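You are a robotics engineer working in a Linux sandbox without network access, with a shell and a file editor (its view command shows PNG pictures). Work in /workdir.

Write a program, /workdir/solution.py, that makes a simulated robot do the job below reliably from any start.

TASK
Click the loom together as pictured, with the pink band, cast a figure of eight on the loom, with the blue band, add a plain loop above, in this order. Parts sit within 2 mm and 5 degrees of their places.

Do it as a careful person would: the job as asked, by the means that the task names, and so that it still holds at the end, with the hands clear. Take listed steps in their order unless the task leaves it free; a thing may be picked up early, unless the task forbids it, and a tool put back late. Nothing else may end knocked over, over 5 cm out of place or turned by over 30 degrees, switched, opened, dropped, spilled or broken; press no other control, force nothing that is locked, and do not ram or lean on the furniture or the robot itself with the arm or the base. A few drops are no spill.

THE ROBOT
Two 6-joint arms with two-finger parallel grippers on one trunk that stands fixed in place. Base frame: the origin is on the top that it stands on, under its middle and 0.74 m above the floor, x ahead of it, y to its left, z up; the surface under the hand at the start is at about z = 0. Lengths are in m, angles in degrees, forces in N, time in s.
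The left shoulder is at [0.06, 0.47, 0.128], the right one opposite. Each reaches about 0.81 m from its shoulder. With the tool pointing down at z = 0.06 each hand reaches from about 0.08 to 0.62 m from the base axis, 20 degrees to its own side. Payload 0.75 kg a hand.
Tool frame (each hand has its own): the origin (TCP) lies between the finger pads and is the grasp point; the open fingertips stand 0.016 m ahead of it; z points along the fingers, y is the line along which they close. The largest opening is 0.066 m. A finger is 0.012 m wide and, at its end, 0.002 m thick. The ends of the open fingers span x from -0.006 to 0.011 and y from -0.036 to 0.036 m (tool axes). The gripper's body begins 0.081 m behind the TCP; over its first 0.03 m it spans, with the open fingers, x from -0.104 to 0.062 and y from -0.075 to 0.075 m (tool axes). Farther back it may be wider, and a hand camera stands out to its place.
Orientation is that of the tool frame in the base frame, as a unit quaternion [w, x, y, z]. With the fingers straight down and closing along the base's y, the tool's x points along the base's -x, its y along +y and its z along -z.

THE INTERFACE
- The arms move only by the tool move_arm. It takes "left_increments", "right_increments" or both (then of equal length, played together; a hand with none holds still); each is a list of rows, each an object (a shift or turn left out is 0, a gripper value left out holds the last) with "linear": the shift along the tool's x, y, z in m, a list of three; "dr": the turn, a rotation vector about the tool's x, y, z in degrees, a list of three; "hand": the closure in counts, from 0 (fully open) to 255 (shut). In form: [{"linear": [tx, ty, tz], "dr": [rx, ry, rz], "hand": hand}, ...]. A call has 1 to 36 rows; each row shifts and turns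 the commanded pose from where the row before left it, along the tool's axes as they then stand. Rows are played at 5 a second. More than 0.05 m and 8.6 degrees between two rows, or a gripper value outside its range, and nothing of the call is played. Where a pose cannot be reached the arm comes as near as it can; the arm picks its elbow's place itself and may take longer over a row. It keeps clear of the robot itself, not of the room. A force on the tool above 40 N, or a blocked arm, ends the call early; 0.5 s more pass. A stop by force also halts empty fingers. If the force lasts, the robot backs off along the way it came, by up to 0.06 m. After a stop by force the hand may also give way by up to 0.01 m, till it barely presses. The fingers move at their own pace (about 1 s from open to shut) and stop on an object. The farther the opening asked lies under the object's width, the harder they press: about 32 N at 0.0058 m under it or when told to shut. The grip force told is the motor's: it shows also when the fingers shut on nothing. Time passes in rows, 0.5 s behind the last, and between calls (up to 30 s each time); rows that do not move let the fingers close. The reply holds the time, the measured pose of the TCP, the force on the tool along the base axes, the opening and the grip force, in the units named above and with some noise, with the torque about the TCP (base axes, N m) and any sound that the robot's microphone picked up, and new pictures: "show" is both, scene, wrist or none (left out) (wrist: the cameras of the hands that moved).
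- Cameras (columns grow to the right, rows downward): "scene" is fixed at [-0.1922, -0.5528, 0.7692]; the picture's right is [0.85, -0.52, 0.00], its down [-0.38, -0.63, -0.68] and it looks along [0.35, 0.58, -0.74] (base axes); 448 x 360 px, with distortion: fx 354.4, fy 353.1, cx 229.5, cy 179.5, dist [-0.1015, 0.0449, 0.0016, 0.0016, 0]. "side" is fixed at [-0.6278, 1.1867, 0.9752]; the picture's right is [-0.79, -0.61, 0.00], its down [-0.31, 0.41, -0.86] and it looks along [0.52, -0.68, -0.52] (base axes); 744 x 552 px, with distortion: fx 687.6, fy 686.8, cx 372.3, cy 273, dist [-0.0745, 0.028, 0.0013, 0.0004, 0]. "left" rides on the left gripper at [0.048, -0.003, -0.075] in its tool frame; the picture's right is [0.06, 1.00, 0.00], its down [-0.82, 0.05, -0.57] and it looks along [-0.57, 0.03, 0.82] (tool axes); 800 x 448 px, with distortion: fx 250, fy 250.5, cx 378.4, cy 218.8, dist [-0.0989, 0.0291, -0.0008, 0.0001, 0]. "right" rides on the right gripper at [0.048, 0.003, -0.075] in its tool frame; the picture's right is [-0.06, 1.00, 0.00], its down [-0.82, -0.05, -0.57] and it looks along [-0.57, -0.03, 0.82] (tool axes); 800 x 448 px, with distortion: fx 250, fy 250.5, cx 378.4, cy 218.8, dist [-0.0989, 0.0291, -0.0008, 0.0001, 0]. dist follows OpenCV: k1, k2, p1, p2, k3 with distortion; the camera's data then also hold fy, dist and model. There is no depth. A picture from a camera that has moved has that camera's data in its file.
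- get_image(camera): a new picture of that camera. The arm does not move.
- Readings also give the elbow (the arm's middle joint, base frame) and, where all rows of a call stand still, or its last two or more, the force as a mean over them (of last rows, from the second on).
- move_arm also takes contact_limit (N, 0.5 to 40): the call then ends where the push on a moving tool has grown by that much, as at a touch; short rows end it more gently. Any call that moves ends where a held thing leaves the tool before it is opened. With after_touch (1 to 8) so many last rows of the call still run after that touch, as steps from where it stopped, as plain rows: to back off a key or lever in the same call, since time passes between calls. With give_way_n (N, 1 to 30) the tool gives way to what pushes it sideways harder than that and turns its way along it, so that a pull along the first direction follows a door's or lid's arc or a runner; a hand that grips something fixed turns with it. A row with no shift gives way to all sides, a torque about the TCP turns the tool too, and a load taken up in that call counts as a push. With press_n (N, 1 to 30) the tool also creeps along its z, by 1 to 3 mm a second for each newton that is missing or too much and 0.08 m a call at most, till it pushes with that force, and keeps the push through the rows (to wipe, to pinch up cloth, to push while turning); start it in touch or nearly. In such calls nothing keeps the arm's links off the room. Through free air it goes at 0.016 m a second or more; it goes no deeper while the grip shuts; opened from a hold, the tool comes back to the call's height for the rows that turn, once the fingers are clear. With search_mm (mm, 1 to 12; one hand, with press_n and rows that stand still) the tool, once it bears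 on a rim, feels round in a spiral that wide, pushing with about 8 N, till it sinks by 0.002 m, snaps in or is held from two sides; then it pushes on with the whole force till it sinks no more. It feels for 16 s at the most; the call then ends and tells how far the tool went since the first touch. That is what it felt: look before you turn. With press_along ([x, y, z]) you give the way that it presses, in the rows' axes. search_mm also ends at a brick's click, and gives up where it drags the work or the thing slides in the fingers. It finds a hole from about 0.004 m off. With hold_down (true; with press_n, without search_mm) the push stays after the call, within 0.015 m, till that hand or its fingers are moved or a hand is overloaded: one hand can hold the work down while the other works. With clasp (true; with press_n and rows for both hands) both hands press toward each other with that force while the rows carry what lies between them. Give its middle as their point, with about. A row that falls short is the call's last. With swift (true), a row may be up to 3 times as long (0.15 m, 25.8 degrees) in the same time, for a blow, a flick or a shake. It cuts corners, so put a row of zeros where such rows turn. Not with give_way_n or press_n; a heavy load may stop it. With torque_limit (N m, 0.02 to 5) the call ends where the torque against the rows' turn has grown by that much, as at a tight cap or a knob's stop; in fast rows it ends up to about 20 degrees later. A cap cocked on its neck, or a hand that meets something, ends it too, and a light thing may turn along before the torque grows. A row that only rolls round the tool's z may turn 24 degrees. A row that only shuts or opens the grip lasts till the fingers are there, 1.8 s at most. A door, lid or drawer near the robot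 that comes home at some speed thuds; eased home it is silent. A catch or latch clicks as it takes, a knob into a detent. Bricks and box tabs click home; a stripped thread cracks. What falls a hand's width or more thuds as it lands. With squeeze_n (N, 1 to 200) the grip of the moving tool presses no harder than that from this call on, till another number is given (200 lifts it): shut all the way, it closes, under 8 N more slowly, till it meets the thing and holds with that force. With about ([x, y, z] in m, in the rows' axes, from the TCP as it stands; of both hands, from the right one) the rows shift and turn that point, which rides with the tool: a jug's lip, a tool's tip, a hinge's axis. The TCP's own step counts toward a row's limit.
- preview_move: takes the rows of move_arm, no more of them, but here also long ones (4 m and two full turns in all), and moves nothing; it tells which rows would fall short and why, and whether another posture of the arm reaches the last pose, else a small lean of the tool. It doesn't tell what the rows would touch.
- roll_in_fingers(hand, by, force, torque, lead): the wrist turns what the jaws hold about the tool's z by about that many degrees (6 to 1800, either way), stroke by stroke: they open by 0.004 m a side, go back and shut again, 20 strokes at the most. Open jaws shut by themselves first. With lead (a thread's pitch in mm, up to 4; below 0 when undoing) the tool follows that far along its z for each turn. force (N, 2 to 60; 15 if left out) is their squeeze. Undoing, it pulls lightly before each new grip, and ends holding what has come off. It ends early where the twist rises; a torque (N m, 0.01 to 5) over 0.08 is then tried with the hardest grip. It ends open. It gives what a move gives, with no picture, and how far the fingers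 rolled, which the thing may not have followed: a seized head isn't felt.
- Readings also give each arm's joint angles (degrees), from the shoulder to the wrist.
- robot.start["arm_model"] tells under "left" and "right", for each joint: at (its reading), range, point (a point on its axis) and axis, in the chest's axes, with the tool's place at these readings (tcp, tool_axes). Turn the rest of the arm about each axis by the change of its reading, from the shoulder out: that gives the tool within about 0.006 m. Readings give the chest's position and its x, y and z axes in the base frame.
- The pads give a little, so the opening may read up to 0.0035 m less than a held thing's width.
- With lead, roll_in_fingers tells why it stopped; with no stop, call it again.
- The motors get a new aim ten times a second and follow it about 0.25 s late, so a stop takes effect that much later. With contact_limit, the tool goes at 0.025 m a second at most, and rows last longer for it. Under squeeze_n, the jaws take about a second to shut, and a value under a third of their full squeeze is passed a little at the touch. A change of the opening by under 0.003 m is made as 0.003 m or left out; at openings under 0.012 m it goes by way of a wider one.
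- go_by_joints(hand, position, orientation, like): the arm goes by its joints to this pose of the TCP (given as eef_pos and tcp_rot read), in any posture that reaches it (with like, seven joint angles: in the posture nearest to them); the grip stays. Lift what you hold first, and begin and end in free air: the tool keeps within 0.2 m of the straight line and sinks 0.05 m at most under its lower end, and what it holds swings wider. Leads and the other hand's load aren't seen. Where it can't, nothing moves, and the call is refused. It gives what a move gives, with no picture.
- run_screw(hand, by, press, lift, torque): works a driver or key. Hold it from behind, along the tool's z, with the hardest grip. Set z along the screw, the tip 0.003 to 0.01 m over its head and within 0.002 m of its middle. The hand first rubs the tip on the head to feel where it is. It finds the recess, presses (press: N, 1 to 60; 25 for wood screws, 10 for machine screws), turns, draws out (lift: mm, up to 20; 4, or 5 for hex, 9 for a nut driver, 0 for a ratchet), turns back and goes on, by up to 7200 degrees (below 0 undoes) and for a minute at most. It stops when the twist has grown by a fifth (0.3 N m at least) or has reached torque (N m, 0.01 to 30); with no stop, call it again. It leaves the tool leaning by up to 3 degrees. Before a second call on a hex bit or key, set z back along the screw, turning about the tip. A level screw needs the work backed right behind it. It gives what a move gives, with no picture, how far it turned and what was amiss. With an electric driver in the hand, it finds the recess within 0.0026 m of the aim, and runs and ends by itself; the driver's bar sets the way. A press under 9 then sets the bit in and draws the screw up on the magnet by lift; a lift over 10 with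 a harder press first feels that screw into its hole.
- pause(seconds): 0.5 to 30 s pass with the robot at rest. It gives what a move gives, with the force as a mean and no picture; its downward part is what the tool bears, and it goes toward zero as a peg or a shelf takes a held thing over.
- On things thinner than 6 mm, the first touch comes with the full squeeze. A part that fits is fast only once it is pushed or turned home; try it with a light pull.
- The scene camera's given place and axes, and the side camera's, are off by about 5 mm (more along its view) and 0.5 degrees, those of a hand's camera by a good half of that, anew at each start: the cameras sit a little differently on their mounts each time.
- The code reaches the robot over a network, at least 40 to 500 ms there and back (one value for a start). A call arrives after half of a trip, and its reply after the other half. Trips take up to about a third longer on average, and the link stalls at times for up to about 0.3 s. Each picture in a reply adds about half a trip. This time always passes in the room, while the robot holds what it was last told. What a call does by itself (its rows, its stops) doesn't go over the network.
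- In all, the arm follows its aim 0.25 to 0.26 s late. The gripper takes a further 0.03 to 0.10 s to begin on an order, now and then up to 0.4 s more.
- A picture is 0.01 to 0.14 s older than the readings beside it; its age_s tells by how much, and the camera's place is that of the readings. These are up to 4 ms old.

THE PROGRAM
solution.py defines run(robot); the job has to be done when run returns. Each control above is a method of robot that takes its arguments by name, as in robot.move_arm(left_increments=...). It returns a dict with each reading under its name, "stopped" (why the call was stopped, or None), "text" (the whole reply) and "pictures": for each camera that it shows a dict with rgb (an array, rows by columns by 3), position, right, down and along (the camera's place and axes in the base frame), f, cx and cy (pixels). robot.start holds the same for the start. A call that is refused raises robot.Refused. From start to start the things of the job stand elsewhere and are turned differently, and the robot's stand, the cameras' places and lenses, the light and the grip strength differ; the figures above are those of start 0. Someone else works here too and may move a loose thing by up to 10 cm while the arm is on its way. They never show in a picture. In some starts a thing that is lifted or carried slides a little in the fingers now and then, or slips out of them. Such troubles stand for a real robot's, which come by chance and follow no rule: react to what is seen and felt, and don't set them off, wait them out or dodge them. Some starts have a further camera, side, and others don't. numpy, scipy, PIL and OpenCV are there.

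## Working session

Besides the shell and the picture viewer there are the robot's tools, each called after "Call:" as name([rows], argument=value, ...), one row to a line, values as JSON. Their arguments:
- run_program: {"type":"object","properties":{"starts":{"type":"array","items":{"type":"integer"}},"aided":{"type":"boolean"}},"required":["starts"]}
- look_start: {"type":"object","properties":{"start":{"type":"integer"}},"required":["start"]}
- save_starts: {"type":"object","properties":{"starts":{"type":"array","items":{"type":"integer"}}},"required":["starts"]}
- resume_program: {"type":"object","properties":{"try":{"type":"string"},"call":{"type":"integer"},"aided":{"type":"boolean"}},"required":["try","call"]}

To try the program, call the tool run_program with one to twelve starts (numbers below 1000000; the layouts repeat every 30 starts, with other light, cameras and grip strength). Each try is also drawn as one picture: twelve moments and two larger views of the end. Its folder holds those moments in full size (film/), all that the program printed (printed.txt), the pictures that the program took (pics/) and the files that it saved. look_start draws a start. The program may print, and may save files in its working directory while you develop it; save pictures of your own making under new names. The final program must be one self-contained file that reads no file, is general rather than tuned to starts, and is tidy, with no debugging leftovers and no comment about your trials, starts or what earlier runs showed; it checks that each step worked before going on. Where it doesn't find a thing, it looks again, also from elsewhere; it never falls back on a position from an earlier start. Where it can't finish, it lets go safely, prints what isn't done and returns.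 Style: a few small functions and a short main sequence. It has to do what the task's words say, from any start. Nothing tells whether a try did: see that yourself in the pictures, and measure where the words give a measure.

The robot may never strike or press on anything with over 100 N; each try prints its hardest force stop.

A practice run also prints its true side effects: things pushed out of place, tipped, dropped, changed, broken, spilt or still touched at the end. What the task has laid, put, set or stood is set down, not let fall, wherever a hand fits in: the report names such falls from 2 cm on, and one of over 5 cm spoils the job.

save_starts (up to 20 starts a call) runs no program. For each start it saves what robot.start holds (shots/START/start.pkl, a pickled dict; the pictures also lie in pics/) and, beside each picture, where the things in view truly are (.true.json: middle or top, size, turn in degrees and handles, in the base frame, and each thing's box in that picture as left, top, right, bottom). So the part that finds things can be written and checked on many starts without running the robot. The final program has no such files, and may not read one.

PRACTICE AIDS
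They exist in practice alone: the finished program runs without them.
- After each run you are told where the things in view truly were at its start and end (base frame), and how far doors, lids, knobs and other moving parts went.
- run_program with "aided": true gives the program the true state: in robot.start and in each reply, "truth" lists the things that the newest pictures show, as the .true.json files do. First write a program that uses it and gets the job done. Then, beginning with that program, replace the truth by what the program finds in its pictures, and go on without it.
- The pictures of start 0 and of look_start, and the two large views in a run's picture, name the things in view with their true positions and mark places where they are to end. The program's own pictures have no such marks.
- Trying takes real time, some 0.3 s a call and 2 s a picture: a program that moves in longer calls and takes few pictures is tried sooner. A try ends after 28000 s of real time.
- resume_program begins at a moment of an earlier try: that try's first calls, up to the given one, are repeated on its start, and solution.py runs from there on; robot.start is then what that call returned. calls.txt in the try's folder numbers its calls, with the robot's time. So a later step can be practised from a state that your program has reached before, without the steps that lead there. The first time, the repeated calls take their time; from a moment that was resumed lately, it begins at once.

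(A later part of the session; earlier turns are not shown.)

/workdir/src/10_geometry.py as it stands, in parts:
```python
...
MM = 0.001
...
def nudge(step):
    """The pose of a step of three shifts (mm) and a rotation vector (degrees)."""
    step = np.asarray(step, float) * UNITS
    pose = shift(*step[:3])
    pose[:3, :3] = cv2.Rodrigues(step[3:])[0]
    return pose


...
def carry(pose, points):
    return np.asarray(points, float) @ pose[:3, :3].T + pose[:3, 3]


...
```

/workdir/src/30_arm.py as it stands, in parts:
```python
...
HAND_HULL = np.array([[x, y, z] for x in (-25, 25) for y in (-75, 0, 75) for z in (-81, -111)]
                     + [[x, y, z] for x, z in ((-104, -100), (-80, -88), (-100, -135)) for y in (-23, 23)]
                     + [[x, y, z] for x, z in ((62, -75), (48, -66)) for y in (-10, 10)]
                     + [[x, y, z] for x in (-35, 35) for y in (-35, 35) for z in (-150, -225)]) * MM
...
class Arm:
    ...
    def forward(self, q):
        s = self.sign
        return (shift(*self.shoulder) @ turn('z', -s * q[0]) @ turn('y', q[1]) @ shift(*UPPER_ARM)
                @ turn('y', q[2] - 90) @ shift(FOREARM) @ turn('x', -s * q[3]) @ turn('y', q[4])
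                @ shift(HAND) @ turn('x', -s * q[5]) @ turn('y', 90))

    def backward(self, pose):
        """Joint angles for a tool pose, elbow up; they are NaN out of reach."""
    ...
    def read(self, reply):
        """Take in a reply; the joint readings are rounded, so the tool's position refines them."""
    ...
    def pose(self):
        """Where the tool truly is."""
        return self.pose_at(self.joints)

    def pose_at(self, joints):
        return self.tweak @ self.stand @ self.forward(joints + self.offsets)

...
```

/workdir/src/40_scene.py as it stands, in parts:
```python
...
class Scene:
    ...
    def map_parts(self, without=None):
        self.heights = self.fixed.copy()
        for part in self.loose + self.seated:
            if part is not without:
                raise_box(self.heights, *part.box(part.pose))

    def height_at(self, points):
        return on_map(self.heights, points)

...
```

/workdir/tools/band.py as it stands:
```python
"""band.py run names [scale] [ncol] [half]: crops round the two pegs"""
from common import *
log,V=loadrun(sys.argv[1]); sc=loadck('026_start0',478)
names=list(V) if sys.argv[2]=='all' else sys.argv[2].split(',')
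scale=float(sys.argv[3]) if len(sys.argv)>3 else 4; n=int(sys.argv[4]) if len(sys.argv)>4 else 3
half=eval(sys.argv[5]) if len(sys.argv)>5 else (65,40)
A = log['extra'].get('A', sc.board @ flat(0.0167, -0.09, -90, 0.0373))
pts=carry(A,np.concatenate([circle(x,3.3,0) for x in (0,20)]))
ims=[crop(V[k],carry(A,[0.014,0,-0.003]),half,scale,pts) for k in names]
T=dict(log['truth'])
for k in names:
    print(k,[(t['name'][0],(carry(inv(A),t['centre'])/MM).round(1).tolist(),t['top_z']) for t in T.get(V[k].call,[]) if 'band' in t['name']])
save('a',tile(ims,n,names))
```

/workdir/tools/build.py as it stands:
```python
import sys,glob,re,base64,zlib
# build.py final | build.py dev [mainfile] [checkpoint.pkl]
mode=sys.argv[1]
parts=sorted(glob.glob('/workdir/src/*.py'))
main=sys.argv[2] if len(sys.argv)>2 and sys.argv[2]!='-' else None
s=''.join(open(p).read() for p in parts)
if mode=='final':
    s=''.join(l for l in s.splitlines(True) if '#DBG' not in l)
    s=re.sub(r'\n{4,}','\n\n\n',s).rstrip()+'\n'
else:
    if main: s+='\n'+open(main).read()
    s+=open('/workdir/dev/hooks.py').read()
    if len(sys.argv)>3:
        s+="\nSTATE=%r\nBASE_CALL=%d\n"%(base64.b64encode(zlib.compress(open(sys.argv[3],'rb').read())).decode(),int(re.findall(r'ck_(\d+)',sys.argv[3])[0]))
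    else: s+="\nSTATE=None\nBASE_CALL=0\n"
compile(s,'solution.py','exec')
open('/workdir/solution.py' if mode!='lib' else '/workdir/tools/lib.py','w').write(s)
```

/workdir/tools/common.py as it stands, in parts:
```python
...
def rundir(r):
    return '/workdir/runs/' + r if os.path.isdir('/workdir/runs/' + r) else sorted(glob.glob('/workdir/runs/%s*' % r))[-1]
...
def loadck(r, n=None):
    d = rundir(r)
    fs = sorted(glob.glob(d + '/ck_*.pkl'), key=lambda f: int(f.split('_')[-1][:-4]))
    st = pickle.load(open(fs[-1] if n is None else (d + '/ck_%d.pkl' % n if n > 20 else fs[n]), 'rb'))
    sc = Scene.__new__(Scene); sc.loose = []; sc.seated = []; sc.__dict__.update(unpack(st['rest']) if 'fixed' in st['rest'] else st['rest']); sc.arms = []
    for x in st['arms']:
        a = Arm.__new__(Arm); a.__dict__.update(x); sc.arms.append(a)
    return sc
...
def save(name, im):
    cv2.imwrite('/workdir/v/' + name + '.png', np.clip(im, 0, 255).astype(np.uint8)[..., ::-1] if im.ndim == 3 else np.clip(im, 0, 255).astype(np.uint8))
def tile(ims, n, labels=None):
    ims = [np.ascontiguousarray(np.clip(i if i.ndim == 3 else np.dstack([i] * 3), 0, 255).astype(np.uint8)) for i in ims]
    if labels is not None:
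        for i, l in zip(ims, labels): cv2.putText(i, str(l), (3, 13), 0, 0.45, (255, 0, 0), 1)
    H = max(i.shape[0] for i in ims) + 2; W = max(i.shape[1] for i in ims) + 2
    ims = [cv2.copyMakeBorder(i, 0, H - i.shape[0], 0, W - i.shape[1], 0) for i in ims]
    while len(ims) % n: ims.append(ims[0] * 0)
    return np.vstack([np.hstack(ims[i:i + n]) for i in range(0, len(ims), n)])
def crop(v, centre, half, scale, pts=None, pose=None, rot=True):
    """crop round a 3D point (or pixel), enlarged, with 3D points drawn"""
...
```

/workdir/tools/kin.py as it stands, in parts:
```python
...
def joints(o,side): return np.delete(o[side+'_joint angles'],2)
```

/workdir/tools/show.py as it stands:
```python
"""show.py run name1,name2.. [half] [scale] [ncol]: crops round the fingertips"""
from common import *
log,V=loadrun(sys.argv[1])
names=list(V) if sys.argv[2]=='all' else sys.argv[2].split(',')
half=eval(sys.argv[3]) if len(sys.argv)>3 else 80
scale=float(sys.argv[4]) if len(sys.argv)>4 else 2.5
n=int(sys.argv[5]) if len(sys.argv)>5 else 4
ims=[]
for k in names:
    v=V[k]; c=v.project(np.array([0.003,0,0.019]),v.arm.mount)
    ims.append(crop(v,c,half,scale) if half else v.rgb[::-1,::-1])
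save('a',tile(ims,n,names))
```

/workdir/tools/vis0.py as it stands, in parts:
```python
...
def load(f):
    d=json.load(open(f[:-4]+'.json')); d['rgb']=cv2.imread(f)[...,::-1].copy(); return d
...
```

```bash
cd /workdir && cat runs/035_start0/dbg.txt | cut -c1-150
```

```text
found []
  ck before the pink figure of eight 480
pink band right 0 -180 [ 16.7 -90. ]
  ring r2 0.57 [ 0.26 25.27]
  ring r3 0.7 [ 0.52 25.15]
  down 3 [ 0.23 -0.96 -0.83] [-0.38  0.34  0.14] [-0.2 -2.1  0.6]
  tweak 305 [-0.19 -1.05  0.54]
  ck band in hand 498
    steer (3, 14, 0) 0.0 [ 0.13  0.38 -0.62] [ 0.8 -0.7  1.8]
  tweak 196 [ 0.23  0.52 -0.52]
    strands l2 pink band -2 9 1.0 [-6.8 10.6]
    steer (2, 4, 0) -1.9 [-0.16 -0.53  0.18] [0.7 1.7 0.8]
    steer (12, 4, 0) -1.9 [-0.7   0.31 -0.39] [ 0.4 -0.4  1. ]
    steer (12, 5, 0.3333333333333333) 0.0 [ 0.89 -0.13  0.27] [ 1.8  2.3 -2. ]
    steer (12, 5, 0.6666666666666666) 0.0 [-1.25  0.65  1.38] [ 2.3  2.2 -2.1]
    steer (12, 5, 1.0) 0.0 [ 0.05 -0.14  0.38] [ 0.3  0.1 -1.7]
    steer (27, 4, True) 0.0 [-0.35 -0.42 -0.33] [-0.7  2.4 -0.3]
    strands l3 pink band 20 2 1.0 [-5.4  4. ]
    strands l3 pink band 3.5 -3 1.0 [-3.4  3.2]
    steer (27, -3, True) 0.0 [ 0.07 -0.08  0.68] [1.6 0.2 2.2]
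    steer (27, -11, True) 0.0 [ 0.44  0.33 -0.6 ] [-0.4  0.9  1.3]
    on l4 pink band [-0.3 -0.1 -0.1 -0.2 -0.1 -0.1  0.   0.1  0.1] [4.6 5.4 3.4 2.  3.4 5.4 7.2 8.2 9.4]
    steer (31, -10, True) 0.0 [ 0.04 -0.57 -0.63] [ 0.6  2.1 -2.9]
    steer (38, -5, True) 0.0 [ 0.25 -0.02  0.19] [ 1.   3.4 -2.1]
    steer (38, 20, True) 0.0 [ 0.95 -1.46 -2.11] [-0.6  0.5 -2.6]
    on l5 pink band [-2.3 -0.3 -0.4 -0.4 -0.4 -0.2 -0.2 -0.1  0. ] [0.6 5.  3.2 2.  3.6 5.6 7.2 7.8 7.6]
  ck before the blue loop 517
blue band right 0 -180 [ 16.7 -90. ]
  ring r5 0.55 [  0.36 -26.66]
  ring r6 0.57 [  0.12 -26.73]
  down 5 [-0.7  -0.68 -0.2 ] [-0.35  0.58  0.  ] [-1.6 -1.3  0.8]
  tweak 304 [ 0.02 -0.07 -0.08]
  ck band in hand 538
    steer (3, 14, 0) 0.0 [0.02 0.58 0.35] [0.8 0.6 1.7]
  tweak 198 [ 0.28  0.54 -0.47]
    strands l6 blue band -2 9 1.0 [-6.6 11.2]
    steer (2, 4, 0) -2.3 [0.22 0.73 0.49] [ 1.1 -0.6 -0.7]
    steer (12, 4, 0) -2.3 [-0.48 -0.02  0.71] [ 0.1 -0.8 -0.8]
    steer (27, 4, False) 0.0 [-0.82 -0.11  0.56] [ 2.3  4.1 -2.3]
    strands l7 blue band 20 2 1.0 [-6.   6.6]
    strands l7 blue band 3.5 -3 1.0 [-4.8  4.8]
    steer (27, -3, False) 0.0 [ 0.3  -0.27 -0.4 ] [0.2 1.1 0.3]
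    steer (27, -6, False) 0.0 [-0.58 -0.14  0.81] [1.2 1.7 1.5]
    on l8 blue band [4.8 0.5 0.5 0.6 0.6 0.6 0.6 0.7 0.8] [ 0.8  9.8 10.2 10.4 10.8 11.2 11.6 11.8 12.4]
    steer (31, -5, False) 0.0 [ 0.76 -1.08 -0.16] [ 2.3  3.6 -2.2]
    steer (38, 0, False) 0.0 [-1.18 -0.84 -0.39] [ 2.2  3.1 -2.9]
    steer (38, 20, False) 0.0 [ 0.8   0.16 -0.47] [-0.8 -0.4 -2.9]
    on l9 pink band [ 0.   0.   0.   0.   0.1  0.1  0.1  0.1 -2. ] [0.  5.2 3.6 2.  3.4 5.  5.4 4.6 0.4]
    on l9 blue band [0.  0.1 0.2 0.2 0.1 0.3 0.2 0.3 0.1] [0.  9.4 9.2 9.2 9.  9.  8.8 9.  8.6]
```

```bash
cd /workdir/tools && python3 - <<'E'
s=open('band.py').read()
s=s.replace("ims=[crop(V[k],carry(A,[0.014,0,-0.003]),half,scale,pts) for k in names]","ims=[crop(V[k],carry(A,[0.010,0,-0.003]),half,scale,pts) for k in names]")
s=s[:s.index("T=dict(")]+"save('a',tile(ims,n,names))\n"
open('band.py','w').write(s)
E
python3 band.py 035_start0 l2,l3,l4,l5,l6,l7,l8,l9 4 8 "(24,50)"
```

```text
(no output)
```

View /workdir/v/a.png

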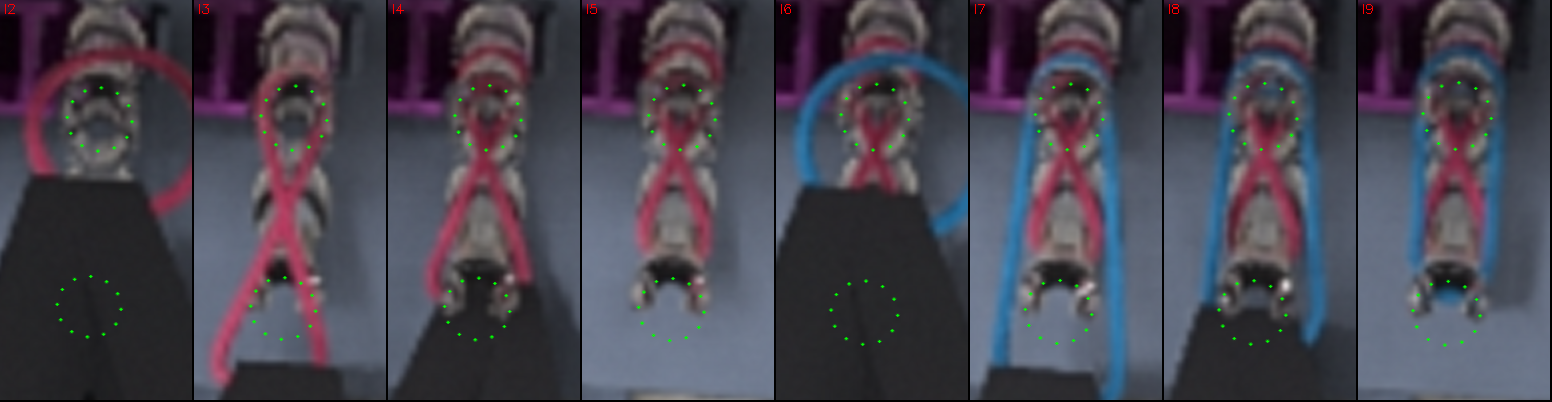

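```bash
cd /workdir
python3 tools/build.py dev -
```

```text
(no output)
```

Call:
run_program(starts=[1,2,3,4,5,6], aided=true)

```text
start 1: the program ran to its end; ended at 286 s after 128 calls; force stops 0; side effects: none; picture: runs/036_start1/film.png
truly, at the start (base frame, m): cross piece middle [0.207, -0.308, 0.005], turned 66.0 degrees; cross piece middle [0.272, -0.407, 0.005], turned -111.0 degrees; cross piece middle [0.301, -0.509, 0.005], turned -59.0 degrees; cross piece middle [0.023, -0.247, 0.005], turned 26.0 degrees; peg bar middle [0.132, 0.087, 0.004], turned -156.0 degrees; peg bar middle [0.317, 0.18, 0.004], turned 170.0 degrees; peg bar middle [0.108, -0.13, 0.004], turned -57.0 degrees; peg bar middle [0.331, 0.072, 0.004], turned 157.0 degrees; loom board middle [0.235, -0.13, 0.009], turned -90.0 degrees; cast-on chart middle [0.499, -0.35, 0.089], turned -90.0 degrees; notebook middle [0.535, -0.69, 0.007], turned -82.0 degrees
truly, at the end (base frame, m): cross piece middle [0.235, -0.04, 0.019], turned -90.0 degrees; cross piece middle [0.272, -0.407, 0.005], turned -111.0 degrees; cross piece middle [0.301, -0.509, 0.005], turned -59.0 degrees; cross piece middle [0.237, -0.1, 0.02], turned -90.0 degrees; peg bar middle [0.132, 0.087, 0.004], turned -156.0 degrees; peg bar middle [0.317, 0.18, 0.004], turned 170.0 degrees; peg bar middle [0.108, -0.13, 0.004], turned -57.0 degrees; peg bar middle [0.331, 0.072, 0.004], turned 157.0 degrees; pink band middle [0.345, -0.104, 0.015]; loom board middle [0.235, -0.13, 0.009], turned -90.0 degrees; blue band middle [0.345, -0.156, 0.015]; cast-on chart middle [0.499, -0.35, 0.089], turned -90.0 degrees; notebook middle [0.535, -0.69, 0.007], turned -82.0 degrees
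TROUBLE 126 a cross piece did not snap in w=0.0257
Stopped, as a cross piece did not snap in. Not done: cross piece 2, cross piece 3, cross piece 4, peg bar 1, peg bar 2, peg bar 3, peg bar 4, the pink figure of eight, the blue loop.
cpu 17 calls 128 t 285

start 2: the program ran to its end; ended at 578 s after 348 calls; force stops 0; side effects: peg bar is still touched; picture: runs/036_start2/film.png
truly, at the start (base frame, m): cross piece middle [0.1, -0.345, 0.005], turned 169.0 degrees; cross piece middle [0.136, 0.032, 0.005], turned -2.0 degrees; cross piece middle [0.282, -0.235, 0.005], turned -80.0 degrees; cross piece middle [0.079, -0.181, 0.005], turned 95.0 degrees; peg bar middle [0.287, 0.38, 0.004], turned -67.0 degrees; peg bar middle [0.218, 0.236, 0.004], turned -6.0 degrees; peg bar middle [0.157, 0.352, 0.004], turned -2.0 degrees; peg bar middle [0.377, 0.269, 0.004], turned -149.0 degrees; loom board middle [0.235, 0.02, 0.009], turned -90.0 degrees; cast-on chart middle [0.499, -0.2, 0.089], turned -90.0 degrees; leaflet middle [0.555, 0.193, 0.133], turned -92.0 degrees
truly, at the end (base frame, m): cross piece middle [0.235, -0.07, 0.019], turned 90.0 degrees; cross piece middle [0.235, 0.11, 0.019], turned -90.0 degrees; cross piece middle [0.235, -0.01, 0.019], turned 90.0 degrees; cross piece middle [0.235, 0.05, 0.019], turned -90.0 degrees; peg bar middle [0.26, 0.464, 0.222], turned 0.0 degrees; peg bar middle [0.218, 0.236, 0.004], turned -6.0 degrees; peg bar middle [0.269, 0.133, 0.017], turned 132.0 degrees; peg bar middle [0.377, 0.269, 0.004], turned -149.0 degrees; loom board middle [0.235, 0.02, 0.009], turned -90.0 degrees; notebook middle [0.535, -0.54, 0.007], turned -82.0 degrees; cast-on chart middle [0.499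, -0.2, 0.089], turned -90.0 degrees; leaflet middle [0.555, 0.193, 0.133], turned -92.0 degrees
TROUBLE 269 the left arm was stopped (stopped in row 24 (left hand): the held thing left the tool; the commanded pose is now the measured one) w=0.0000
TROUBLE 346 a peg bar was lost w=0.0080
Stopped, as a peg bar was lost. Not done: peg bar 1, peg bar 2, peg bar 3, peg bar 4, the pink figure of eight, the blue loop.
cpu 44 calls 348 t 578

start 3: the program ran to its end; ended at 958 s after 380 calls; force stops 0; side effects: none; picture: runs/036_start3/film.png
truly, at the start (base frame, m): cross piece middle [0.365, -0.222, 0.005], turned -135.0 degrees; cross piece middle [0.441, -0.213, 0.005], turned -27.0 degrees; cross piece middle [0.063, -0.197, 0.005], turned -14.0 degrees; cross piece middle [0.403, -0.315, 0.005], turned 155.0 degrees; peg bar middle [0.353, 0.03, 0.004], turned 128.0 degrees; peg bar middle [0.17, 0.121, 0.004], turned -58.0 degrees; peg bar middle [0.35, 0.182, 0.004], turned 92.0 degrees; peg bar middle [0.124, -0.074, 0.004], turned 177.0 degrees; loom board middle [0.285, -0.13, 0.009], turned -90.0 degrees; cast-on chart middle [0.549, -0.35, 0.089], turned -90.0 degrees; leaflet middle [0.61, 0.037, 0.133], turned -89.0 degrees
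truly, at the end (base frame, m): cross piece middle [0.285, -0.1, 0.019], turned 90.0 degrees; cross piece middle [0.285, -0.22, 0.02], turned -90.0 degrees; cross piece middle [0.285, -0.04, 0.019], turned -90.0 degrees; cross piece middle [0.285, -0.16, 0.019], turned 90.0 degrees; peg bar middle [0.353, 0.03, 0.004], turned 128.0 degrees; peg bar middle [0.17, 0.121, 0.004], turned -58.0 degrees; peg bar middle [0.35, 0.182, 0.004], turned 92.0 degrees; peg bar middle [0.124, -0.074, 0.004], turned 177.0 degrees; loom board middle [0.285, -0.13, 0.009], turned -90.0 degrees; cast-on chart middle [0.549, -0.35, 0.089], turned -90.0 degrees
TROUBLE 167 the right arm was stopped (stopped in row 5 (right hand): the held thing left the tool; the commanded pose is now the measured one) w=0.0000
Stopped, as no cross piece could be brought to its seat. Not done: cross piece 4, peg bar 1, peg bar 2, peg bar 3, peg bar 4, the pink figure of eight, the blue loop.
cpu 68 calls 380 t 957

start 4: the program ran to its end; ended at 453 s after 214 calls; force stops 1, the hardest at 43 N; side effects: peg bar is still touched; picture: runs/036_start4/film.png
truly, at the start (base frame, m): cross piece middle [0.109, -0.275, 0.005], turned -168.0 degrees; cross piece middle [0.325, -0.079, 0.005], turned -87.0 degrees; cross piece middle [0.387, 0.051, 0.005], turned -165.0 degrees; cross piece middle [0.358, -0.15, 0.005], turned 139.0 degrees; peg bar middle [0.235, 0.34, 0.004], turned -115.0 degrees; peg bar middle [0.381, 0.211, 0.004], turned 111.0 degrees; peg bar middle [0.111, 0.2, 0.004], turned -3.0 degrees; peg bar middle [0.236, 0.221, 0.004], turned -24.0 degrees; loom board middle [0.235, 0.02, 0.009], turned -90.0 degrees; cast-on chart middle [0.499, -0.2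, 0.089], turned -90.0 degrees; leaflet middle [0.542, 0.216, 0.133], turned -89.0 degrees
truly, at the end (base frame, m): cross piece middle [0.235, -0.07, 0.019], turned 90.0 degrees; cross piece middle [0.235, 0.05, 0.019], turned 90.0 degrees; cross piece middle [0.235, 0.11, 0.019], turned 90.0 degrees; cross piece middle [0.235, -0.01, 0.019], turned 90.0 degrees; peg bar middle [0.235, 0.34, 0.004], turned -115.0 degrees; peg bar middle [0.381, 0.211, 0.004], turned 111.0 degrees; peg bar middle [0.111, 0.2, 0.004], turned -3.0 degrees; peg bar middle [0.268, 0.453, 0.222], turned -82.0 degrees; loom board middle [0.235, 0.02, 0.009], turned -90.0 degrees; notebook middle [0.535, -0.54, 0.007], turned -82.0 degrees; cast-on chart middle [0.499, -0.2, 0.089], turned -90.0 degrees; leaflet middle [0.542, 0.216, 0.133], turned -89.0 degrees
TROUBLE 212 the left arm was stopped (stopped in row 14 (left hand): the force on the tool passed its limit at 43 N (the readings are from after the stop); the commanded pose is now the measured one) w=0.0242
Stopped, as the left arm was stopped (stopped in row 14 (left hand): the force on the tool passed its limit at 43 N (the readings are from after the stop); the commanded pose is now the measured one). Not done: peg bar 1, peg bar 2, peg bar 3, peg bar 4, the pink figure of eight, the blue loop.
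cpu 24 calls 214 t 453

start 5: the program ran to its end; ended at 485 s after 297 calls; force stops 1, the hardest at 54 N; side effects: peg bar is still touched; picture: runs/036_start5/film.png
truly, at the start (base frame, m): cross piece middle [0.336, -0.202, 0.005], turned -152.0 degrees; cross piece middle [0.384, -0.126, 0.005], turned 164.0 degrees; cross piece middle [0.388, 0.143, 0.005], turned -76.0 degrees; cross piece middle [0.431, -0.176, 0.005], turned -40.0 degrees; peg bar middle [0.087, 0.13, 0.004], turned -131.0 degrees; peg bar middle [0.232, 0.246, 0.004], turned 150.0 degrees; peg bar middle [0.256, 0.353, 0.004], turned 11.0 degrees; peg bar middle [0.386, 0.21, 0.004], turned -13.0 degrees; loom board middle [0.285, 0.02, 0.009], turned -90.0 degrees; cast-on chart middle [0.549, -0.2, 0.089], turned -90.0 degrees; leaflet middle [0.598, 0.263, 0.133], turned -93.0 degrees
truly, at the end (base frame, m): cross piece middle [0.285, 0.05, 0.019], turned 90.0 degrees; cross piece middle [0.285, -0.01, 0.019], turned 90.0 degrees; cross piece middle [0.285, 0.11, 0.019], turned 90.0 degrees; cross piece middle [0.285, -0.07, 0.019], turned -90.0 degrees; peg bar middle [0.087, 0.13, 0.004], turned -131.0 degrees; peg bar middle [0.269, 0.472, 0.22], turned 89.0 degrees; peg bar middle [0.256, 0.353, 0.004], turned 11.0 degrees; peg bar middle [0.302, 0.08, 0.026], turned -90.0 degrees; pink band middle [0.395, 0.046, 0.015]; loom board middle [0.285, 0.02, 0.009], turned -90.0 degrees; blue band middle [0.395, -0.006, 0.015]; notebook middle [0.585, -0.54, 0.007], turned -82.0 degrees; leaflet middle [0.598, 0.263, 0.133], turned -93.0 degrees; cast-on chart middle [0.549, -0.2, 0.089], turned -90.0 degrees
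TROUBLE 295 the left arm was stopped (stopped in row 16 (left hand): the force on the tool passed its limit at 54 N (the readings are from after the stop); the commanded pose is now the measured one) w=0.0241
Stopped, as the left arm was stopped (stopped in row 16 (left hand): the force on the tool passed its limit at 54 N (the readings are from after the stop); the commanded pose is now the measured one). Not done: peg bar 2, peg bar 3, peg bar 4, the pink figure of eight, the blue loop.
cpu 24 calls 297 t 485

start 6: the program ran to its end; ended at 803 s after 399 calls; force stops 0; side effects: none; picture: runs/036_start6/film.png
truly, at the start (base frame, m): cross piece middle [0.041, -0.154, 0.005], turned 99.0 degrees; cross piece middle [0.138, -0.232, 0.005], turned 178.0 degrees; cross piece middle [0.391, 0.083, 0.005], turned 86.0 degrees; cross piece middle [0.068, -0.335, 0.005], turned -116.0 degrees; peg bar middle [0.319, 0.151, 0.004], turned -34.0 degrees; peg bar middle [0.087, 0.129, 0.004], turned -27.0 degrees; peg bar middle [0.254, 0.329, 0.004], turned -46.0 degrees; peg bar middle [0.408, 0.165, 0.004], turned 91.0 degrees; loom board middle [0.235, 0.02, 0.009], turned -90.0 degrees; blue band middle [0.345, -0.006, 0.015]; leaflet middle [0.532, 0.219, 0.133], turned -88.0 degrees; cast-on chart middle [0.499, -0.2, 0.089], turned -90.0 degrees
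truly, at the end (base frame, m): cross piece middle [0.235, 0.05, 0.019], turned -90.0 degrees; cross piece middle [0.235, -0.01, 0.019], turned 90.0 degrees; cross piece middle [0.235, 0.11, 0.019], turned -89.0 degrees; cross piece middle [0.003, -0.34, 0.005], turned -113.0 degrees; peg bar middle [0.319, 0.151, 0.004], turned -34.0 degrees; peg bar middle [0.087, 0.129, 0.004], turned -27.0 degrees; peg bar middle [0.254, 0.329, 0.004], turned -46.0 degrees; peg bar middle [0.408, 0.165, 0.004], turned 91.0 degrees; loom board middle [0.235, 0.02, 0.009], turned -90.0 degrees; notebook middle [0.535, -0.54, 0.007], turned -82.0 degrees; leaflet middle [0.532, 0.219, 0.133], turned -88.0 degrees; cast-on chart middle [0.499, -0.2, 0.089], turned -90.0 degrees
TROUBLE 186 a cross piece is not where it was w=0.0498
Stopped, as no cross piece could be brought to its seat. Not done: cross piece 4, peg bar 1, peg bar 2, peg bar 3, peg bar 4, the pink figure of eight, the blue loop.
cpu 70 calls 399 t 802
```

```bash
cd /workdir; sed -n 1,200p runs/036_start1/dbg.txt | cut -c1-130 | tail -42; echo; for s in 4 5; do grep -v "push\|ck " runs/036_start$s/dbg.txt | tail -7 | cut -c1-200; done
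```

```text
calib 24 25 37
found [('c', array([ 209.1 , -307.02])), ('c', array([  23.17, -247.07])), ('c', array([ 305.36, -505.7 ])), ('c', array([ 274.9 ,
  ck before cross piece 1 63
cross piece 1 right [ 209.1  -307.02] -> [232.59 -37.89] 1.0 tilt 0.0
  located r15 227 [ 0.19 -0.12 -0.    0.    0.   -0.09]
  down 3 [0.58 0.92 0.58] [ 0.22  0.04 -0.08] [-1.7 -1.7  0.5]
  gripped 0.0127 [ 0.09 -1.59 -0.88  0.24  0.17 -0.15] [-0.49 -1.04 -0.36]
  tweak 160 [ 0.54  0.39 -0.41]
  in hand r16 109 [ 0.2   0.07 -0.7  -0.11  0.45 -0.18]
  landed 2 [-0.2  -0.13  0.48 -0.1  -0.08  0.29] [ 1.6  4.7 -0.5]
  push 7 [ 0.18  0.52  0.    0.25 -0.31  0.25] [1.43 3.36 2.73] False
  push 10 [ 0.18  0.52  0.    0.25 -0.31  0.15] [0.32 0.7  3.92] False
  push 13 [ 0.09  0.33 -0.01  0.22 -0.3   0.16] [-0.11 -0.59  6.26] False
  push 16 [ 0.28  0.23 -0.2   0.2  -0.3   0.14] [ 0.76  0.88 11.47] False
  push 19 [ 0.07  0.1  -0.27  0.28 -0.32  0.15] [ 1.5  2.8 20.9] False
  push 22 [ 0.03  0.12 -0.18  0.31 -0.25  0.08] [-0.21 -0.93 18.51] False
   [call 88 t=218.4] None ['heard: snap']
  push 25 [ 0.35  0.21 -1.02  0.41 -0.3   0.06] [ 1.17  3.06 22.35] True
  tweak 211 [ 0.2  -0.11  0.25]
  seated True r17 218 [ 0.06  0.2   0.1  -0.41  0.6   0.16]
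  ck before cross piece 2 92
cross piece 1 right [  23.17 -247.07] -> [233.41 -97.88] 1.0 tilt 0.0
  located r18 227 [-0.55 -0.38 -0.   -0.    0.   -0.25]
  down 4 [0.75 1.07 0.31] [ 0.27 -0.    0.36] [-0.7 -1.7  1.3]
  gripped 0.0127 [-0.72 -1.32  0.02  0.21 -0.06  0.43] [-0.44  0.64  0.48]
  tweak 179 [-0.56  0.2   0.11]
  in hand r19 116 [-0.1   0.07 -1.04 -0.26  1.1  -0.72]
  landed 4 [ 1.83  0.18  1.95 -0.04 -0.32 -0.21] [-1.6 -2.3  5.8]
  push 7 [ 1.89  0.2   1.86 -0.05 -0.35 -0.28] [-0.19 -1.37  6.51] False
  push 10 [ 1.84  0.08  1.76 -0.11 -0.4  -0.2 ] [1.14 2.07 7.56] False
  push 13 [ 1.61  0.01  1.5  -0.02 -0.24 -0.18] [ 1.02  1.77 11.47] False
  push 16 [ 1.49 -0.02  1.03 -0.06 -0.22 -0.27] [ 0.06  0.52 13.16] False
  push 19 [ 1.7   0.12  0.7  -0.03 -0.24 -0.28] [ 0.4   0.83 20.59] False
  push 22 [ 1.65  0.12  0.75  0.02 -0.18 -0.36] [ 0.18  0.79 20.45] False
  push 25 [ 1.65  0.12  0.75  0.01 -0.18 -0.26] [ 1.24  1.21 24.2 ] False
  push 28 [ 1.65  0.12  0.75  0.02 -0.18 -0.36] [ 0.14  0.38 26.98] False
  push 31 [ 1.69  0.1   0.75 -0.02 -0.25 -0.28] [-0.28 -1.19 27.65] False
  push 34 [ 1.69  0.1   0.66 -0.02 -0.24 -0.28] [-0.05  0.61 29.05] False
  tweak 236 [-0.06 -0.54  0.15]
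  seated False r20 228 [ 1.51 -0.17  2.84 -0.17 -0.2  -0.4 ]
TROUBLE 126 a cross piece did not snap in 0.0257 [238.84 -96.84  65.58] 
  ck trouble 126

  gripped 0.0242 [ 0.1   1.08 -0.99 -0.21 -0.17 -0.01] [0.17 0.74 0.02]
   [call 212 t=446.1] stopped in row 14 (left hand): the force on the tool passed its limit at 43 N (the readings are from after the stop); the commanded pose is now the measured one []
TROUBLE 212 the left arm was stopped (stopped in row 14 (left hand): the force on the tool passed its limit at 43 N (the readings are from after the stop); the commanded pose is now the measured one) 
chest position: [-0.0, -0.0, 0.128]
chest axes: [[1.0, 0.0, 0.0], [0.0, 1.0, 0.0], [0.0, 0.0, 1.0]]
stops so far: 1, the hardest at 43 N
stopped in row 14 (left hand): the force on the tool passed its limit at 43 N (the readings are from after the stop); the commanded pose is now the measured one
  down 4 [ 0.29 -0.71  1.44] [ 0.07 -0.07  0.24] [-1.8  1.9  4.2]
  gripped 0.0241 [ 1.53 -0.75 -0.93  0.06 -0.04  0.4 ] [ 0.44 -0.2  -0.32]
   [call 295 t=479.9] stopped in row 16 (left hand): the force on the tool passed its limit at 54 N (the readings are from after the stop); the commanded pose is now the measured one []
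TROUBLE 295 the left arm was stopped (stopped in row 16 (left hand): the force on the tool passed its limit at 54 N (the readings are from after the stop); the commanded pose is now the measured one) 
chest axes: [[1.0, -0.0001, 0.0], [0.0001, 1.0, 0.0], [0.0, 0.0, 1.0]]
stops so far: 1, the hardest at 54 N
stopped in row 16 (left hand): the force on the tool passed its limit at 54 N (the readings are from after the stop); the commanded pose is now the measured one
```

```bash
cd /workdir/tools && cat > t49.py <<'E'
"""replay the commanded way of a call: t49.py run call"""
from common import *
r,n=sys.argv[1],int(sys.argv[2])
log=pickle.load(open(rundir(r)+'/log.pkl','rb')); sc=loadck(r); sc.map_parts()
k,kw,o=log['calls'][n-1]; side='left' if 'left_increments' in kw else 'right'; a=sc.arms[side=='right']
prev=[c for c in log['calls'][:n-1] if c[0]=='move_arm'][-1][2]; a.read(prev); cmd=a.forward(a.joints)
for i,row in enumerate(kw[side+'_increments']):
    cmd=cmd@nudge(np.r_[np.array(row.get('linear',[0,0,0]))/MM,row.get('dr',[0,0,0])]); q=a.backward(cmd); P=a.pose_at(q)
    pts=carry(P,HAND_HULL); c=pts[:,2]-sc.height_at(pts)
    print(i+1,q.round(),(P[:3,3]/MM).round(),'tilt %.0f'%np.degrees(np.arccos(-P[2,2])),'clear %.0f'%(c.min()/MM),HAND_HULL[c.argmin()]/MM)
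a.read(o); print('after',a.joints.round(),a.pose[:3,3]/MM,a.force); print(o['text'][:600])
E
python3 t49.py 036_start4 212;  python3 t49.py 036_start5 295 | grep -v "^left\|^right\|^chest\|^t:"; grep "^peg bar" ../runs/036_start[45]/dbg.txt
```

```text
1 [ 76.  22. 108. -26.  91. 150.] [212. 214.  58.] tilt 47 clear 64 [ 62.  10. -75.]
2 [ 77.  20. 107. -26.  92. 145.] [213. 210.  70.] tilt 47 clear 75 [ 62. -10. -75.]
3 [ 77.  23. 106. -27.  91. 139.] [216. 205.  58.] tilt 47 clear 62 [ 62. -10. -75.]
4 [ 77.  23. 105. -28.  90. 132.] [219. 198.  56.] tilt 47 clear 62 [ 62. -10. -75.]
5 [ 77.  24. 104. -29.  90. 125.] [222. 192.  55.] tilt 46 clear 58 [ 25. -75. -81.]
6 [ 77.  24. 104. -29.  89. 119.] [225. 186.  54.] tilt 46 clear 54 [ 25. -75. -81.]
7 [ 77.  24. 103. -30.  88. 112.] [228. 179.  53.] tilt 45 clear 50 [ 25. -75. -81.]
8 [ 77.  25. 102. -31.  87. 105.] [231. 173.  52.] tilt 45 clear 47 [ 25. -75. -81.]
9 [ 77.  25. 101. -31.  86.  99.] [234. 166.  51.] tilt 44 clear 50 [ 25. -75. -81.]
10 [ 77.  26. 101. -32.  86.  92.] [237. 160.  50.] tilt 44 clear 48 [ 25. -75. -81.]
11 [ 77.  26. 100. -33.  85.  85.] [240. 153.  49.] tilt 43 clear 55 [-25. -75. -81.]
12 [ 77.  27.  99. -33.  84.  79.] [243. 146.  48.] tilt 43 clear 55 [ 25. -75. -81.]
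13 [ 77.  27.  98. -34.  83.  72.] [246. 140.  48.] tilt 43 clear 53 [-25. -75. -81.]
14 [ 77.  27.  97. -35.  82.  65.] [248. 133.  47.] tilt 42 clear 49 [-25. -75. -81.]
15 [ 78.  28.  97. -35.  82.  59.] [251. 126.  46.] tilt 42 clear 52 [-25. -75. -81.]
16 [ 78.  28.  96. -36.  81.  52.] [253. 120.  46.] tilt 42 clear 50 [-25. -75. -81.]
17 [ 78.  29.  95. -37.  80.  45.] [256. 113.  46.] tilt 42 clear 48 [-25. -75. -81.]
18 [ 78.  29.  94. -37.  79.  39.] [258. 106.  45.] tilt 42 clear 56 [ 25. -75. -81.]
19 [ 78.  29.  94. -38.  78.  32.] [261.  99.  45.] tilt 41 clear 55 [-25. -75. -81.]
20 [ 78.  30.  93. -39.  78.  25.] [263.  92.  45.] tilt 41 clear 54 [-25. -75. -81.]
21 [ 78.  30.  92. -39.  77.  19.] [265.  85.  45.] tilt 41 clear 54 [-25. -75. -81.]
22 [ 78.  31.  91. -40.  76.  12.] [267.  79.  45.] tilt 41 clear 54 [-25. -75. -81.]
23 [ 78.  31.  90. -41.  75.   5.] [269.  72.  45.] tilt 41 clear 54 [-25. -75. -81.]
24 [ 78.  32.  90. -41.  74.  -1.] [271.  65.  46.] tilt 41 clear 55 [-25. -75. -81.]
25 [ 78.  32.  89. -42.  74.  -8.] [273.  58.  46.] tilt 42 clear 56 [-25. -75. -81.]
26 [ 78.  32.  88. -43.  73. -15.] [275.  51.  46.] tilt 42 clear 58 [-25. -75. -81.]
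27 [ 79.  33.  87. -43.  72. -21.] [277.  44.  47.] tilt 42 clear 60 [-25. -75. -81.]
28 [ 79.  33.  87. -44.  71. -28.] [278.  37.  47.] tilt 42 clear 58 [-104.  -23. -100.]
29 [ 79.  34.  86. -45.  70. -35.] [280.  31.  48.] tilt 42 clear 55 [-104.  -23. -100.]
30 [ 79.  34.  85. -45.  70. -41.] [281.  24.  49.] tilt 43 clear 53 [-104.  -23. -100.]
31 [ 79.  35.  84. -46.  69. -48.] [283.  17.  49.] tilt 43 clear 51 [-104.  -23. -100.]
32 [ 79.  35.  83. -47.  68. -55.] [284.  10.  50.] tilt 43 clear 50 [-104.  -23. -100.]
33 [ 79.  35.  83. -48.  67. -61.] [285.   3.  51.] tilt 44 clear 50 [-104.  -23. -100.]
34 [ 79.  36.  82. -48.  66. -68.] [287.  -3.  52.] tilt 44 clear 50 [-104.  -23. -100.]
35 [ 79.  36.  81. -49.  66. -75.] [288. -10.  53.] tilt 44 clear 51 [-104.  -23. -100.]
36 [ 79.  37.  81. -50.  64. -79.] [289. -16.  47.] tilt 45 clear 44 [-104.   23. -100.]
after [ 76.  24. 100. -33.  88.  79.] [244.33 163.09  65.21] [1.4 1.9 3.4]
t: 446.1
left_eef_pos: [0.2449, 0.1673, 0.0653]
left_tcp_rot: [0.203, 0.066, 0.925, 0.313]
left_wrist_force: [1.4, 1.9, 3.4]
left_wrist_torque: [-0.14, 0.02, -0.07]
left_width: 0.0242
left_finger_force: 13.7
left_joint angles: [76.2, 24.1, 0.0, 100.0, -32.5, 87.6, 78.9]
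left_elbow: [0.102, 0.2978, 0.378]
right_eef_pos: [0.2697, -0.4642, 0.2408]
right_tcp_rot: [0.007, -0.012, 0.999, 0.044]
right_wrist_force: [0.7, 0.8, 0.3]
right_wrist_torque: [-0.03, -0.05, 0.0]
right_width: 0.0257
right_finger_force: 0.0
right_joint angles: [-3.3, -28.7, 0.0, 114.9, 5.2, 93.4, -4.4]
right_elbow: [-0.0319, -0.
1 [ 22.   0. 139.  51.  59.  45.] [236. 256.  53.] tilt 42 clear 55 [-80.  23. -88.]
2 [ 22.  -4. 137.  49.  62.  49.] [235. 256.  76.] tilt 42 clear 78 [-80.  23. -88.]
3 [ 23.  -5. 135.  46.  65.  53.] [232. 256.  87.] tilt 41 clear 93 [-80.  23. -88.]
4 [ 27.  -1. 133.  40.  65.  56.] [227. 254.  70.] tilt 37 clear 85 [-80.  23. -88.]
5 [ 30.   1. 130.  35.  65.  59.] [224. 252.  63.] tilt 34 clear 84 [-104.   23. -100.]
6 [ 34.   3. 127.  30.  66.  62.] [223. 249.  57.] tilt 30 clear 91 [-104.  -23. -100.]
7 [ 38.   5. 125.  25.  66.  65.] [224. 246.  51.] tilt 26 clear 94 [-80. -23. -88.]
8 [ 42.   6. 122.  19.  67.  68.] [226. 242.  46.] tilt 23 clear 96 [-80. -23. -88.]
9 [ 45.   8. 120.  14.  67.  71.] [229. 236.  42.] tilt 20 clear 94 [-25. -75. -81.]
10 [ 49.  10. 117.   9.  68.  74.] [233. 228.  39.] tilt 18 clear 90 [ 25. -75. -81.]
11 [ 53.  12. 115.   4.  68.  77.] [237. 218.  36.] tilt 16 clear 81 [-25. -75. -81.]
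12 [ 57.  14. 112.  -2.  68.  80.] [242. 206.  35.] tilt 16 clear 69 [ 25. -75. -81.]
13 [ 60.  16. 109.  -7.  69.  83.] [246. 192.  35.] tilt 17 clear 57 [-25. -75. -81.]
14 [ 64.  17. 107. -12.  69.  86.] [248. 176.  35.] tilt 19 clear 76 [ 25. -75. -81.]
15 [ 68.  19. 104. -17.  69.  89.] [250. 157.  37.] tilt 22 clear 82 [ 48. -10. -66.]
16 [ 72.  21. 102. -23.  70.  92.] [249. 136.  40.] tilt 26 clear 80 [ 48. -10. -66.]
17 [ 75.  23.  99. -28.  70.  96.] [246. 113.  44.] tilt 30 clear 78 [ 48. -10. -66.]
18 [ 79.  25.  97. -33.  71.  99.] [240.  89.  49.] tilt 34 clear 77 [ 48. -10. -66.]
19 [ 83.  27.  94. -38.  71. 102.] [231.  64.  56.] tilt 38 clear 76 [ 62. -10. -75.]
20 [ 87.  28.  91. -44.  71. 105.] [218.  38.  63.] tilt 43 clear 75 [ 62. -10. -75.]
21 [ 90.  30.  89. -49.  72. 108.] [201.  13.  72.] tilt 48 clear 76 [ 62. -10. -75.]
22 [ 92.  33.  90. -52.  69. 112.] [195.   6.  45.] tilt 49 clear 47 [ 62. -10. -75.]
23 [ 92.  35.  91. -52.  67. 114.] [194.   7.  26.] tilt 49 clear 28 [ 62. -10. -75.]
24 [ 92.  35.  91. -52.  67. 114.] [194.   7.  26.] tilt 49 clear 28 [ 62. -10. -75.]
after [ 62.  16. 109. -13.  73.  86.] [252.04 202.83  39.59] [-0.3  1.2  3.8]
../runs/036_start4/dbg.txt:peg bar 2 left [238.68 228.51] -> [304.   4.] 90.0 tilt 47.0
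../runs/036_start5/dbg.txt:peg bar 2 left [384.39 221.25] -> [352.   4.] 90.0 tilt 47.0
../runs/036_start5/dbg.txt:peg bar 1 left [352.82   5.28] -> [297.71  79.55] -90.0 tilt 0.0
../runs/036_start5/dbg.txt:peg bar 2 left [220.6  233.85] -> [208.   4.] 90.0 tilt 42.0
```

```bash
cd /workdir && grep -v "push\|ck \|chest\|^stop" runs/036_start2/dbg.txt | awk '/^peg bar/{f=1} f' | cut -c1-170; echo; grep -v "push\|ck \|chest\|^stop" runs/036_start3/dbg.txt | tail -22 | cut -c1-170 | uniq; echo;  grep -v "push\|ck \|chest\|^stop\|tweak" runs/036_start6/dbg.txt | tail -30 | cut -c1-170 | head -26
```

```text
peg bar 2 left [158.  361.5] -> [304.   4.] 90.0 tilt 47.0
  located l18 0.21750615833135967 [ 2.85 -0.   -1.4   0.   -1.49  0.  ]
  down 4 [-0.28  0.25  0.19] [-0.05 -0.04  0.11] [-1.5  1.9  3.9]
  gripped 0.0241 [-0.22 -0.47  0.09  0.23 -0.02  0.3 ] [ 1.14 -2.25  1.62]
   [call 269 t=430.5] stopped in row 24 (left hand): the held thing left the tool; the commanded pose is now the measured one []
TROUBLE 269 the left arm was stopped (stopped in row 24 (left hand): the held thing left the tool; the commanded pose is now the measured one) 0.0 [261.   143.33  53.31] 
left joints allow a turn about the tool's z of: [190.0, -150.0]
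found [('p', array([220.8 , 247.47])), ('p', array([300.66, 382.31])), ('p', array([386.09, 258.25])), ('p', array([268.6 , 165.85]))]
peg bar 2 left [300.66 382.31] -> [176.   4.] -90.0 tilt 42.0
  located l25 0.13768599765009515 [-1.07 -0.   -1.31 -0.    1.11  0.  ]
  down 3 [ 1.75 -1.84  3.2 ] [-0.91  0.04 -0.54] [-1.7  0.6  5.6]
  down 4 [ 0.54 -1.51  1.09] [-0.47  0.08  0.38] [-1.4  0.5  6.3]
  down 3 [ 0.8  -1.39  0.94] [-0.41  0.22 -0.36] [-5.1  1.9 10.5]
  gripped 0.0241 [ 0.79  1.29 -0.72 -0.21  0.22 -0.4 ] [-0.37  1.67  0.61]
  carried l26 0.07717681558907774 [ 1.01 -0.27 -0.93 -0.8   2.86  1.46] 0.0231
  put [-8.63  1.53 -4.99 -0.07 -0.58  0.51] [-1.9  4.4  5.7]
peg bar 1 left [173.99   2.29] -> [254.95  78.97] -90.0 tilt 0.0
  located l27 0.06173291833444883 [ 3.62 -3.15 -0.    0.    0.    1.75]
  down 3 [-0.12 -0.2   0.39] [-0.05 -0.05 -0.08] [-0.9  3.7  0.1]
  gripped 0.008 [ 0.33 -0.2  -0.48 -0.02  0.11 -0.08] [-0.48  1.24 -0.15]
  tweak 97 [0.3  0.16 0.45]
  in hand l28 0.021950347022650085 None
TROUBLE 346 a peg bar was lost 0.008 [255.96  75.82  47.45] 

  gripped 0.0128 [ 0.8  -0.74  0.27 -0.08  0.34  0.1 ] [-0.48 -0.03 -0.2 ]
  tweak 206 [-0.34  0.31 -0.19]
  in hand r22 108 [ 0.01  0.09 -0.66 -0.39  0.07 -0.21]
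  landed 5 [-0.42  0.27  1.26 -0.16  0.41 -0.18] [-0.5  0.6  4.3]
   [call 149 t=353.1] None ['heard: snap']
  tweak 243 [ 0.47 -0.42 -0.04]
  seated True r23 227 [ 0.05  0.14 -0.01 -0.43  0.7  -0.35]
cross piece 1 right [ 445.02 -214.06] -> [ 289.63 -220.88] 0.0 tilt 0.0
  located r24 216 [ 0.3  -1.21 -0.   -0.    0.   -0.35]
  down 5 [-0.06  0.03  0.21] [-0.31  0.07  0.1 ] [-1.9 -1.4  1.2]
  gripped 0.0128 [ 0.05 -0.06 -0.21 -0.31  0.07  0.01] [ 0.07  0.18 -0.18]
   [call 167 t=386.2] stopped in row 5 (right hand): the held thing left the tool; the commanded pose is now the measured one []
TROUBLE 167 the right arm was stopped (stopped in row 5 (right hand): the held thing left the tool; the commanded pose is now the measured one) 0.0 [ 292.76 -221.03   49.
right joints allow a turn about the tool's z of: [130.0, -220.0]
found [('p', array([129.2 , -87.47])), ('p', array([183.53, 126.43])), ('p', array([346.94,  20.92])), ('p', array([342.51, 179.6 ]))]
found [('p', array([127.2 , -87.47])), ('p', array([183.53, 126.43])), ('p', array([344.94,  20.92])), ('p', array([342.51, 179.6 ]))]
found [('p', array([127.2 , -87.47])), ('p', array([344.94,  20.92])), ('p', array([183.53, 126.43])), ('p', array([342.51, 179.6 ]))]
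found [('p', array([127.2 , -87.47])), ('p', array([183.53, 126.43])), ('p', array([344.94,  20.92])), ('p', array([342.51, 179.6 ]))]
found [('p', array([129.2 , -87.47])), ('p', array([183.53, 126.43])), ('p', array([344.94,  20.92])), ('p', array([342.51, 179.6 ]))]
found [('p', array([129.2 , -87.47])), ('p', array([183.53, 126.43])), ('p', array([346.94,  20.92])), ('p', array([342.51, 179.6 ]))]

  landed 6 [-0.05 -0.04  1.1   0.12  0.34  0.22] [-2.4  3.2  4.2]
   [call 100 t=217.4] None ['heard: snap']
  seated True l17 210 [-0.15 -0.04  0.61 -0.1   0.79  0.69]
cross piece 1 right [  40.68 -151.88] -> [234.69  52.32] 0.0 tilt 0.0
  located r15 258 [-0.27  0.32 -0.01 -0.    0.   -0.68]
  down 2 [-0.03 -1.05 -0.09] [-0.92 -0.16  0.01] [ 1.2 -3.   0.2]
  gripped 0.0128 [-0.32  0.68 -0.11 -0.89 -0.17  0.29] [ 0.34 -0.19 -0.17]
  in hand r16 117 [-0.18  0.04 -1.37  0.03  1.11 -0.54]
  landed 3 [-0.16  0.39  1.55  0.14 -0.02  0.01] [1.2 3.7 9.6]
   [call 135 t=266.1] None ['heard: snap']
  seated True r17 213 [-0.15  0.5   0.98 -0.2   0.74 -0.05]
cross piece 1 right [ 138.35 -229.83] -> [234.79  -7.68] 0.0 tilt 0.0
  located r18 228 [ 0.16 -0.21  0.   -0.    0.   -0.35]
  down 3 [-0.73  0.4  -0.09] [-0.12  0.06  0.04] [-0.6 -1.3  0. ]
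  gripped 0.0128 [-0.76  0.74  0.04 -0.11  0.04  0.03] [-0.05  0.01  0.06]
  in hand r19 124 [-0.21 -0.05  0.09 -0.5   0.53 -0.43]
  landed 5 [ 0.42  0.39  0.56  0.09 -0.17  0.16] [-0.7 -2.5  3. ]
   [call 172 t=308.6] None ['heard: snap']
  seated True r20 224 [-0.05  0.05  0.57 -0.37  1.    0.12]
cross piece 2 right [  68.25 -332.15] -> [304.   4.] 90.0 tilt 0.0
  located r21 0 None
TROUBLE 186 a cross piece is not where it was 0.0498 [  73.8  -320.13   50.73] 
found [('p', array([259.99, 338.27])), ('p', array([324.76, 163.3 ])), ('p', array([ 89.4 , 142.15])), ('p', array([392.51, 167.6 ]))]
found [('p', array([259.99, 338.27])), ('p', array([324.76, 163.3 ])), ('p', array([ 89.4 , 142.15])), ('p', array([392.51, 169.6 ]))]
found [('p', array([259.99, 338.27])), ('p', array([324.76, 163.3 ])), ('p', array([ 89.4 , 142.15])), ('p', array([392.51, 167.6 ]))]
found [('p', array([259.99, 338.27])), ('p', array([324.76, 163.3 ])), ('p', array([ 89.4 , 142.15])), ('p', array([392.51, 169.6 ]))]
```

```bash
cd /workdir/tools && python3 show.py 036_start2 l18,l25,l26,l27,l28 "(150,110)" 1.7 3
```

```text
(no output)
```

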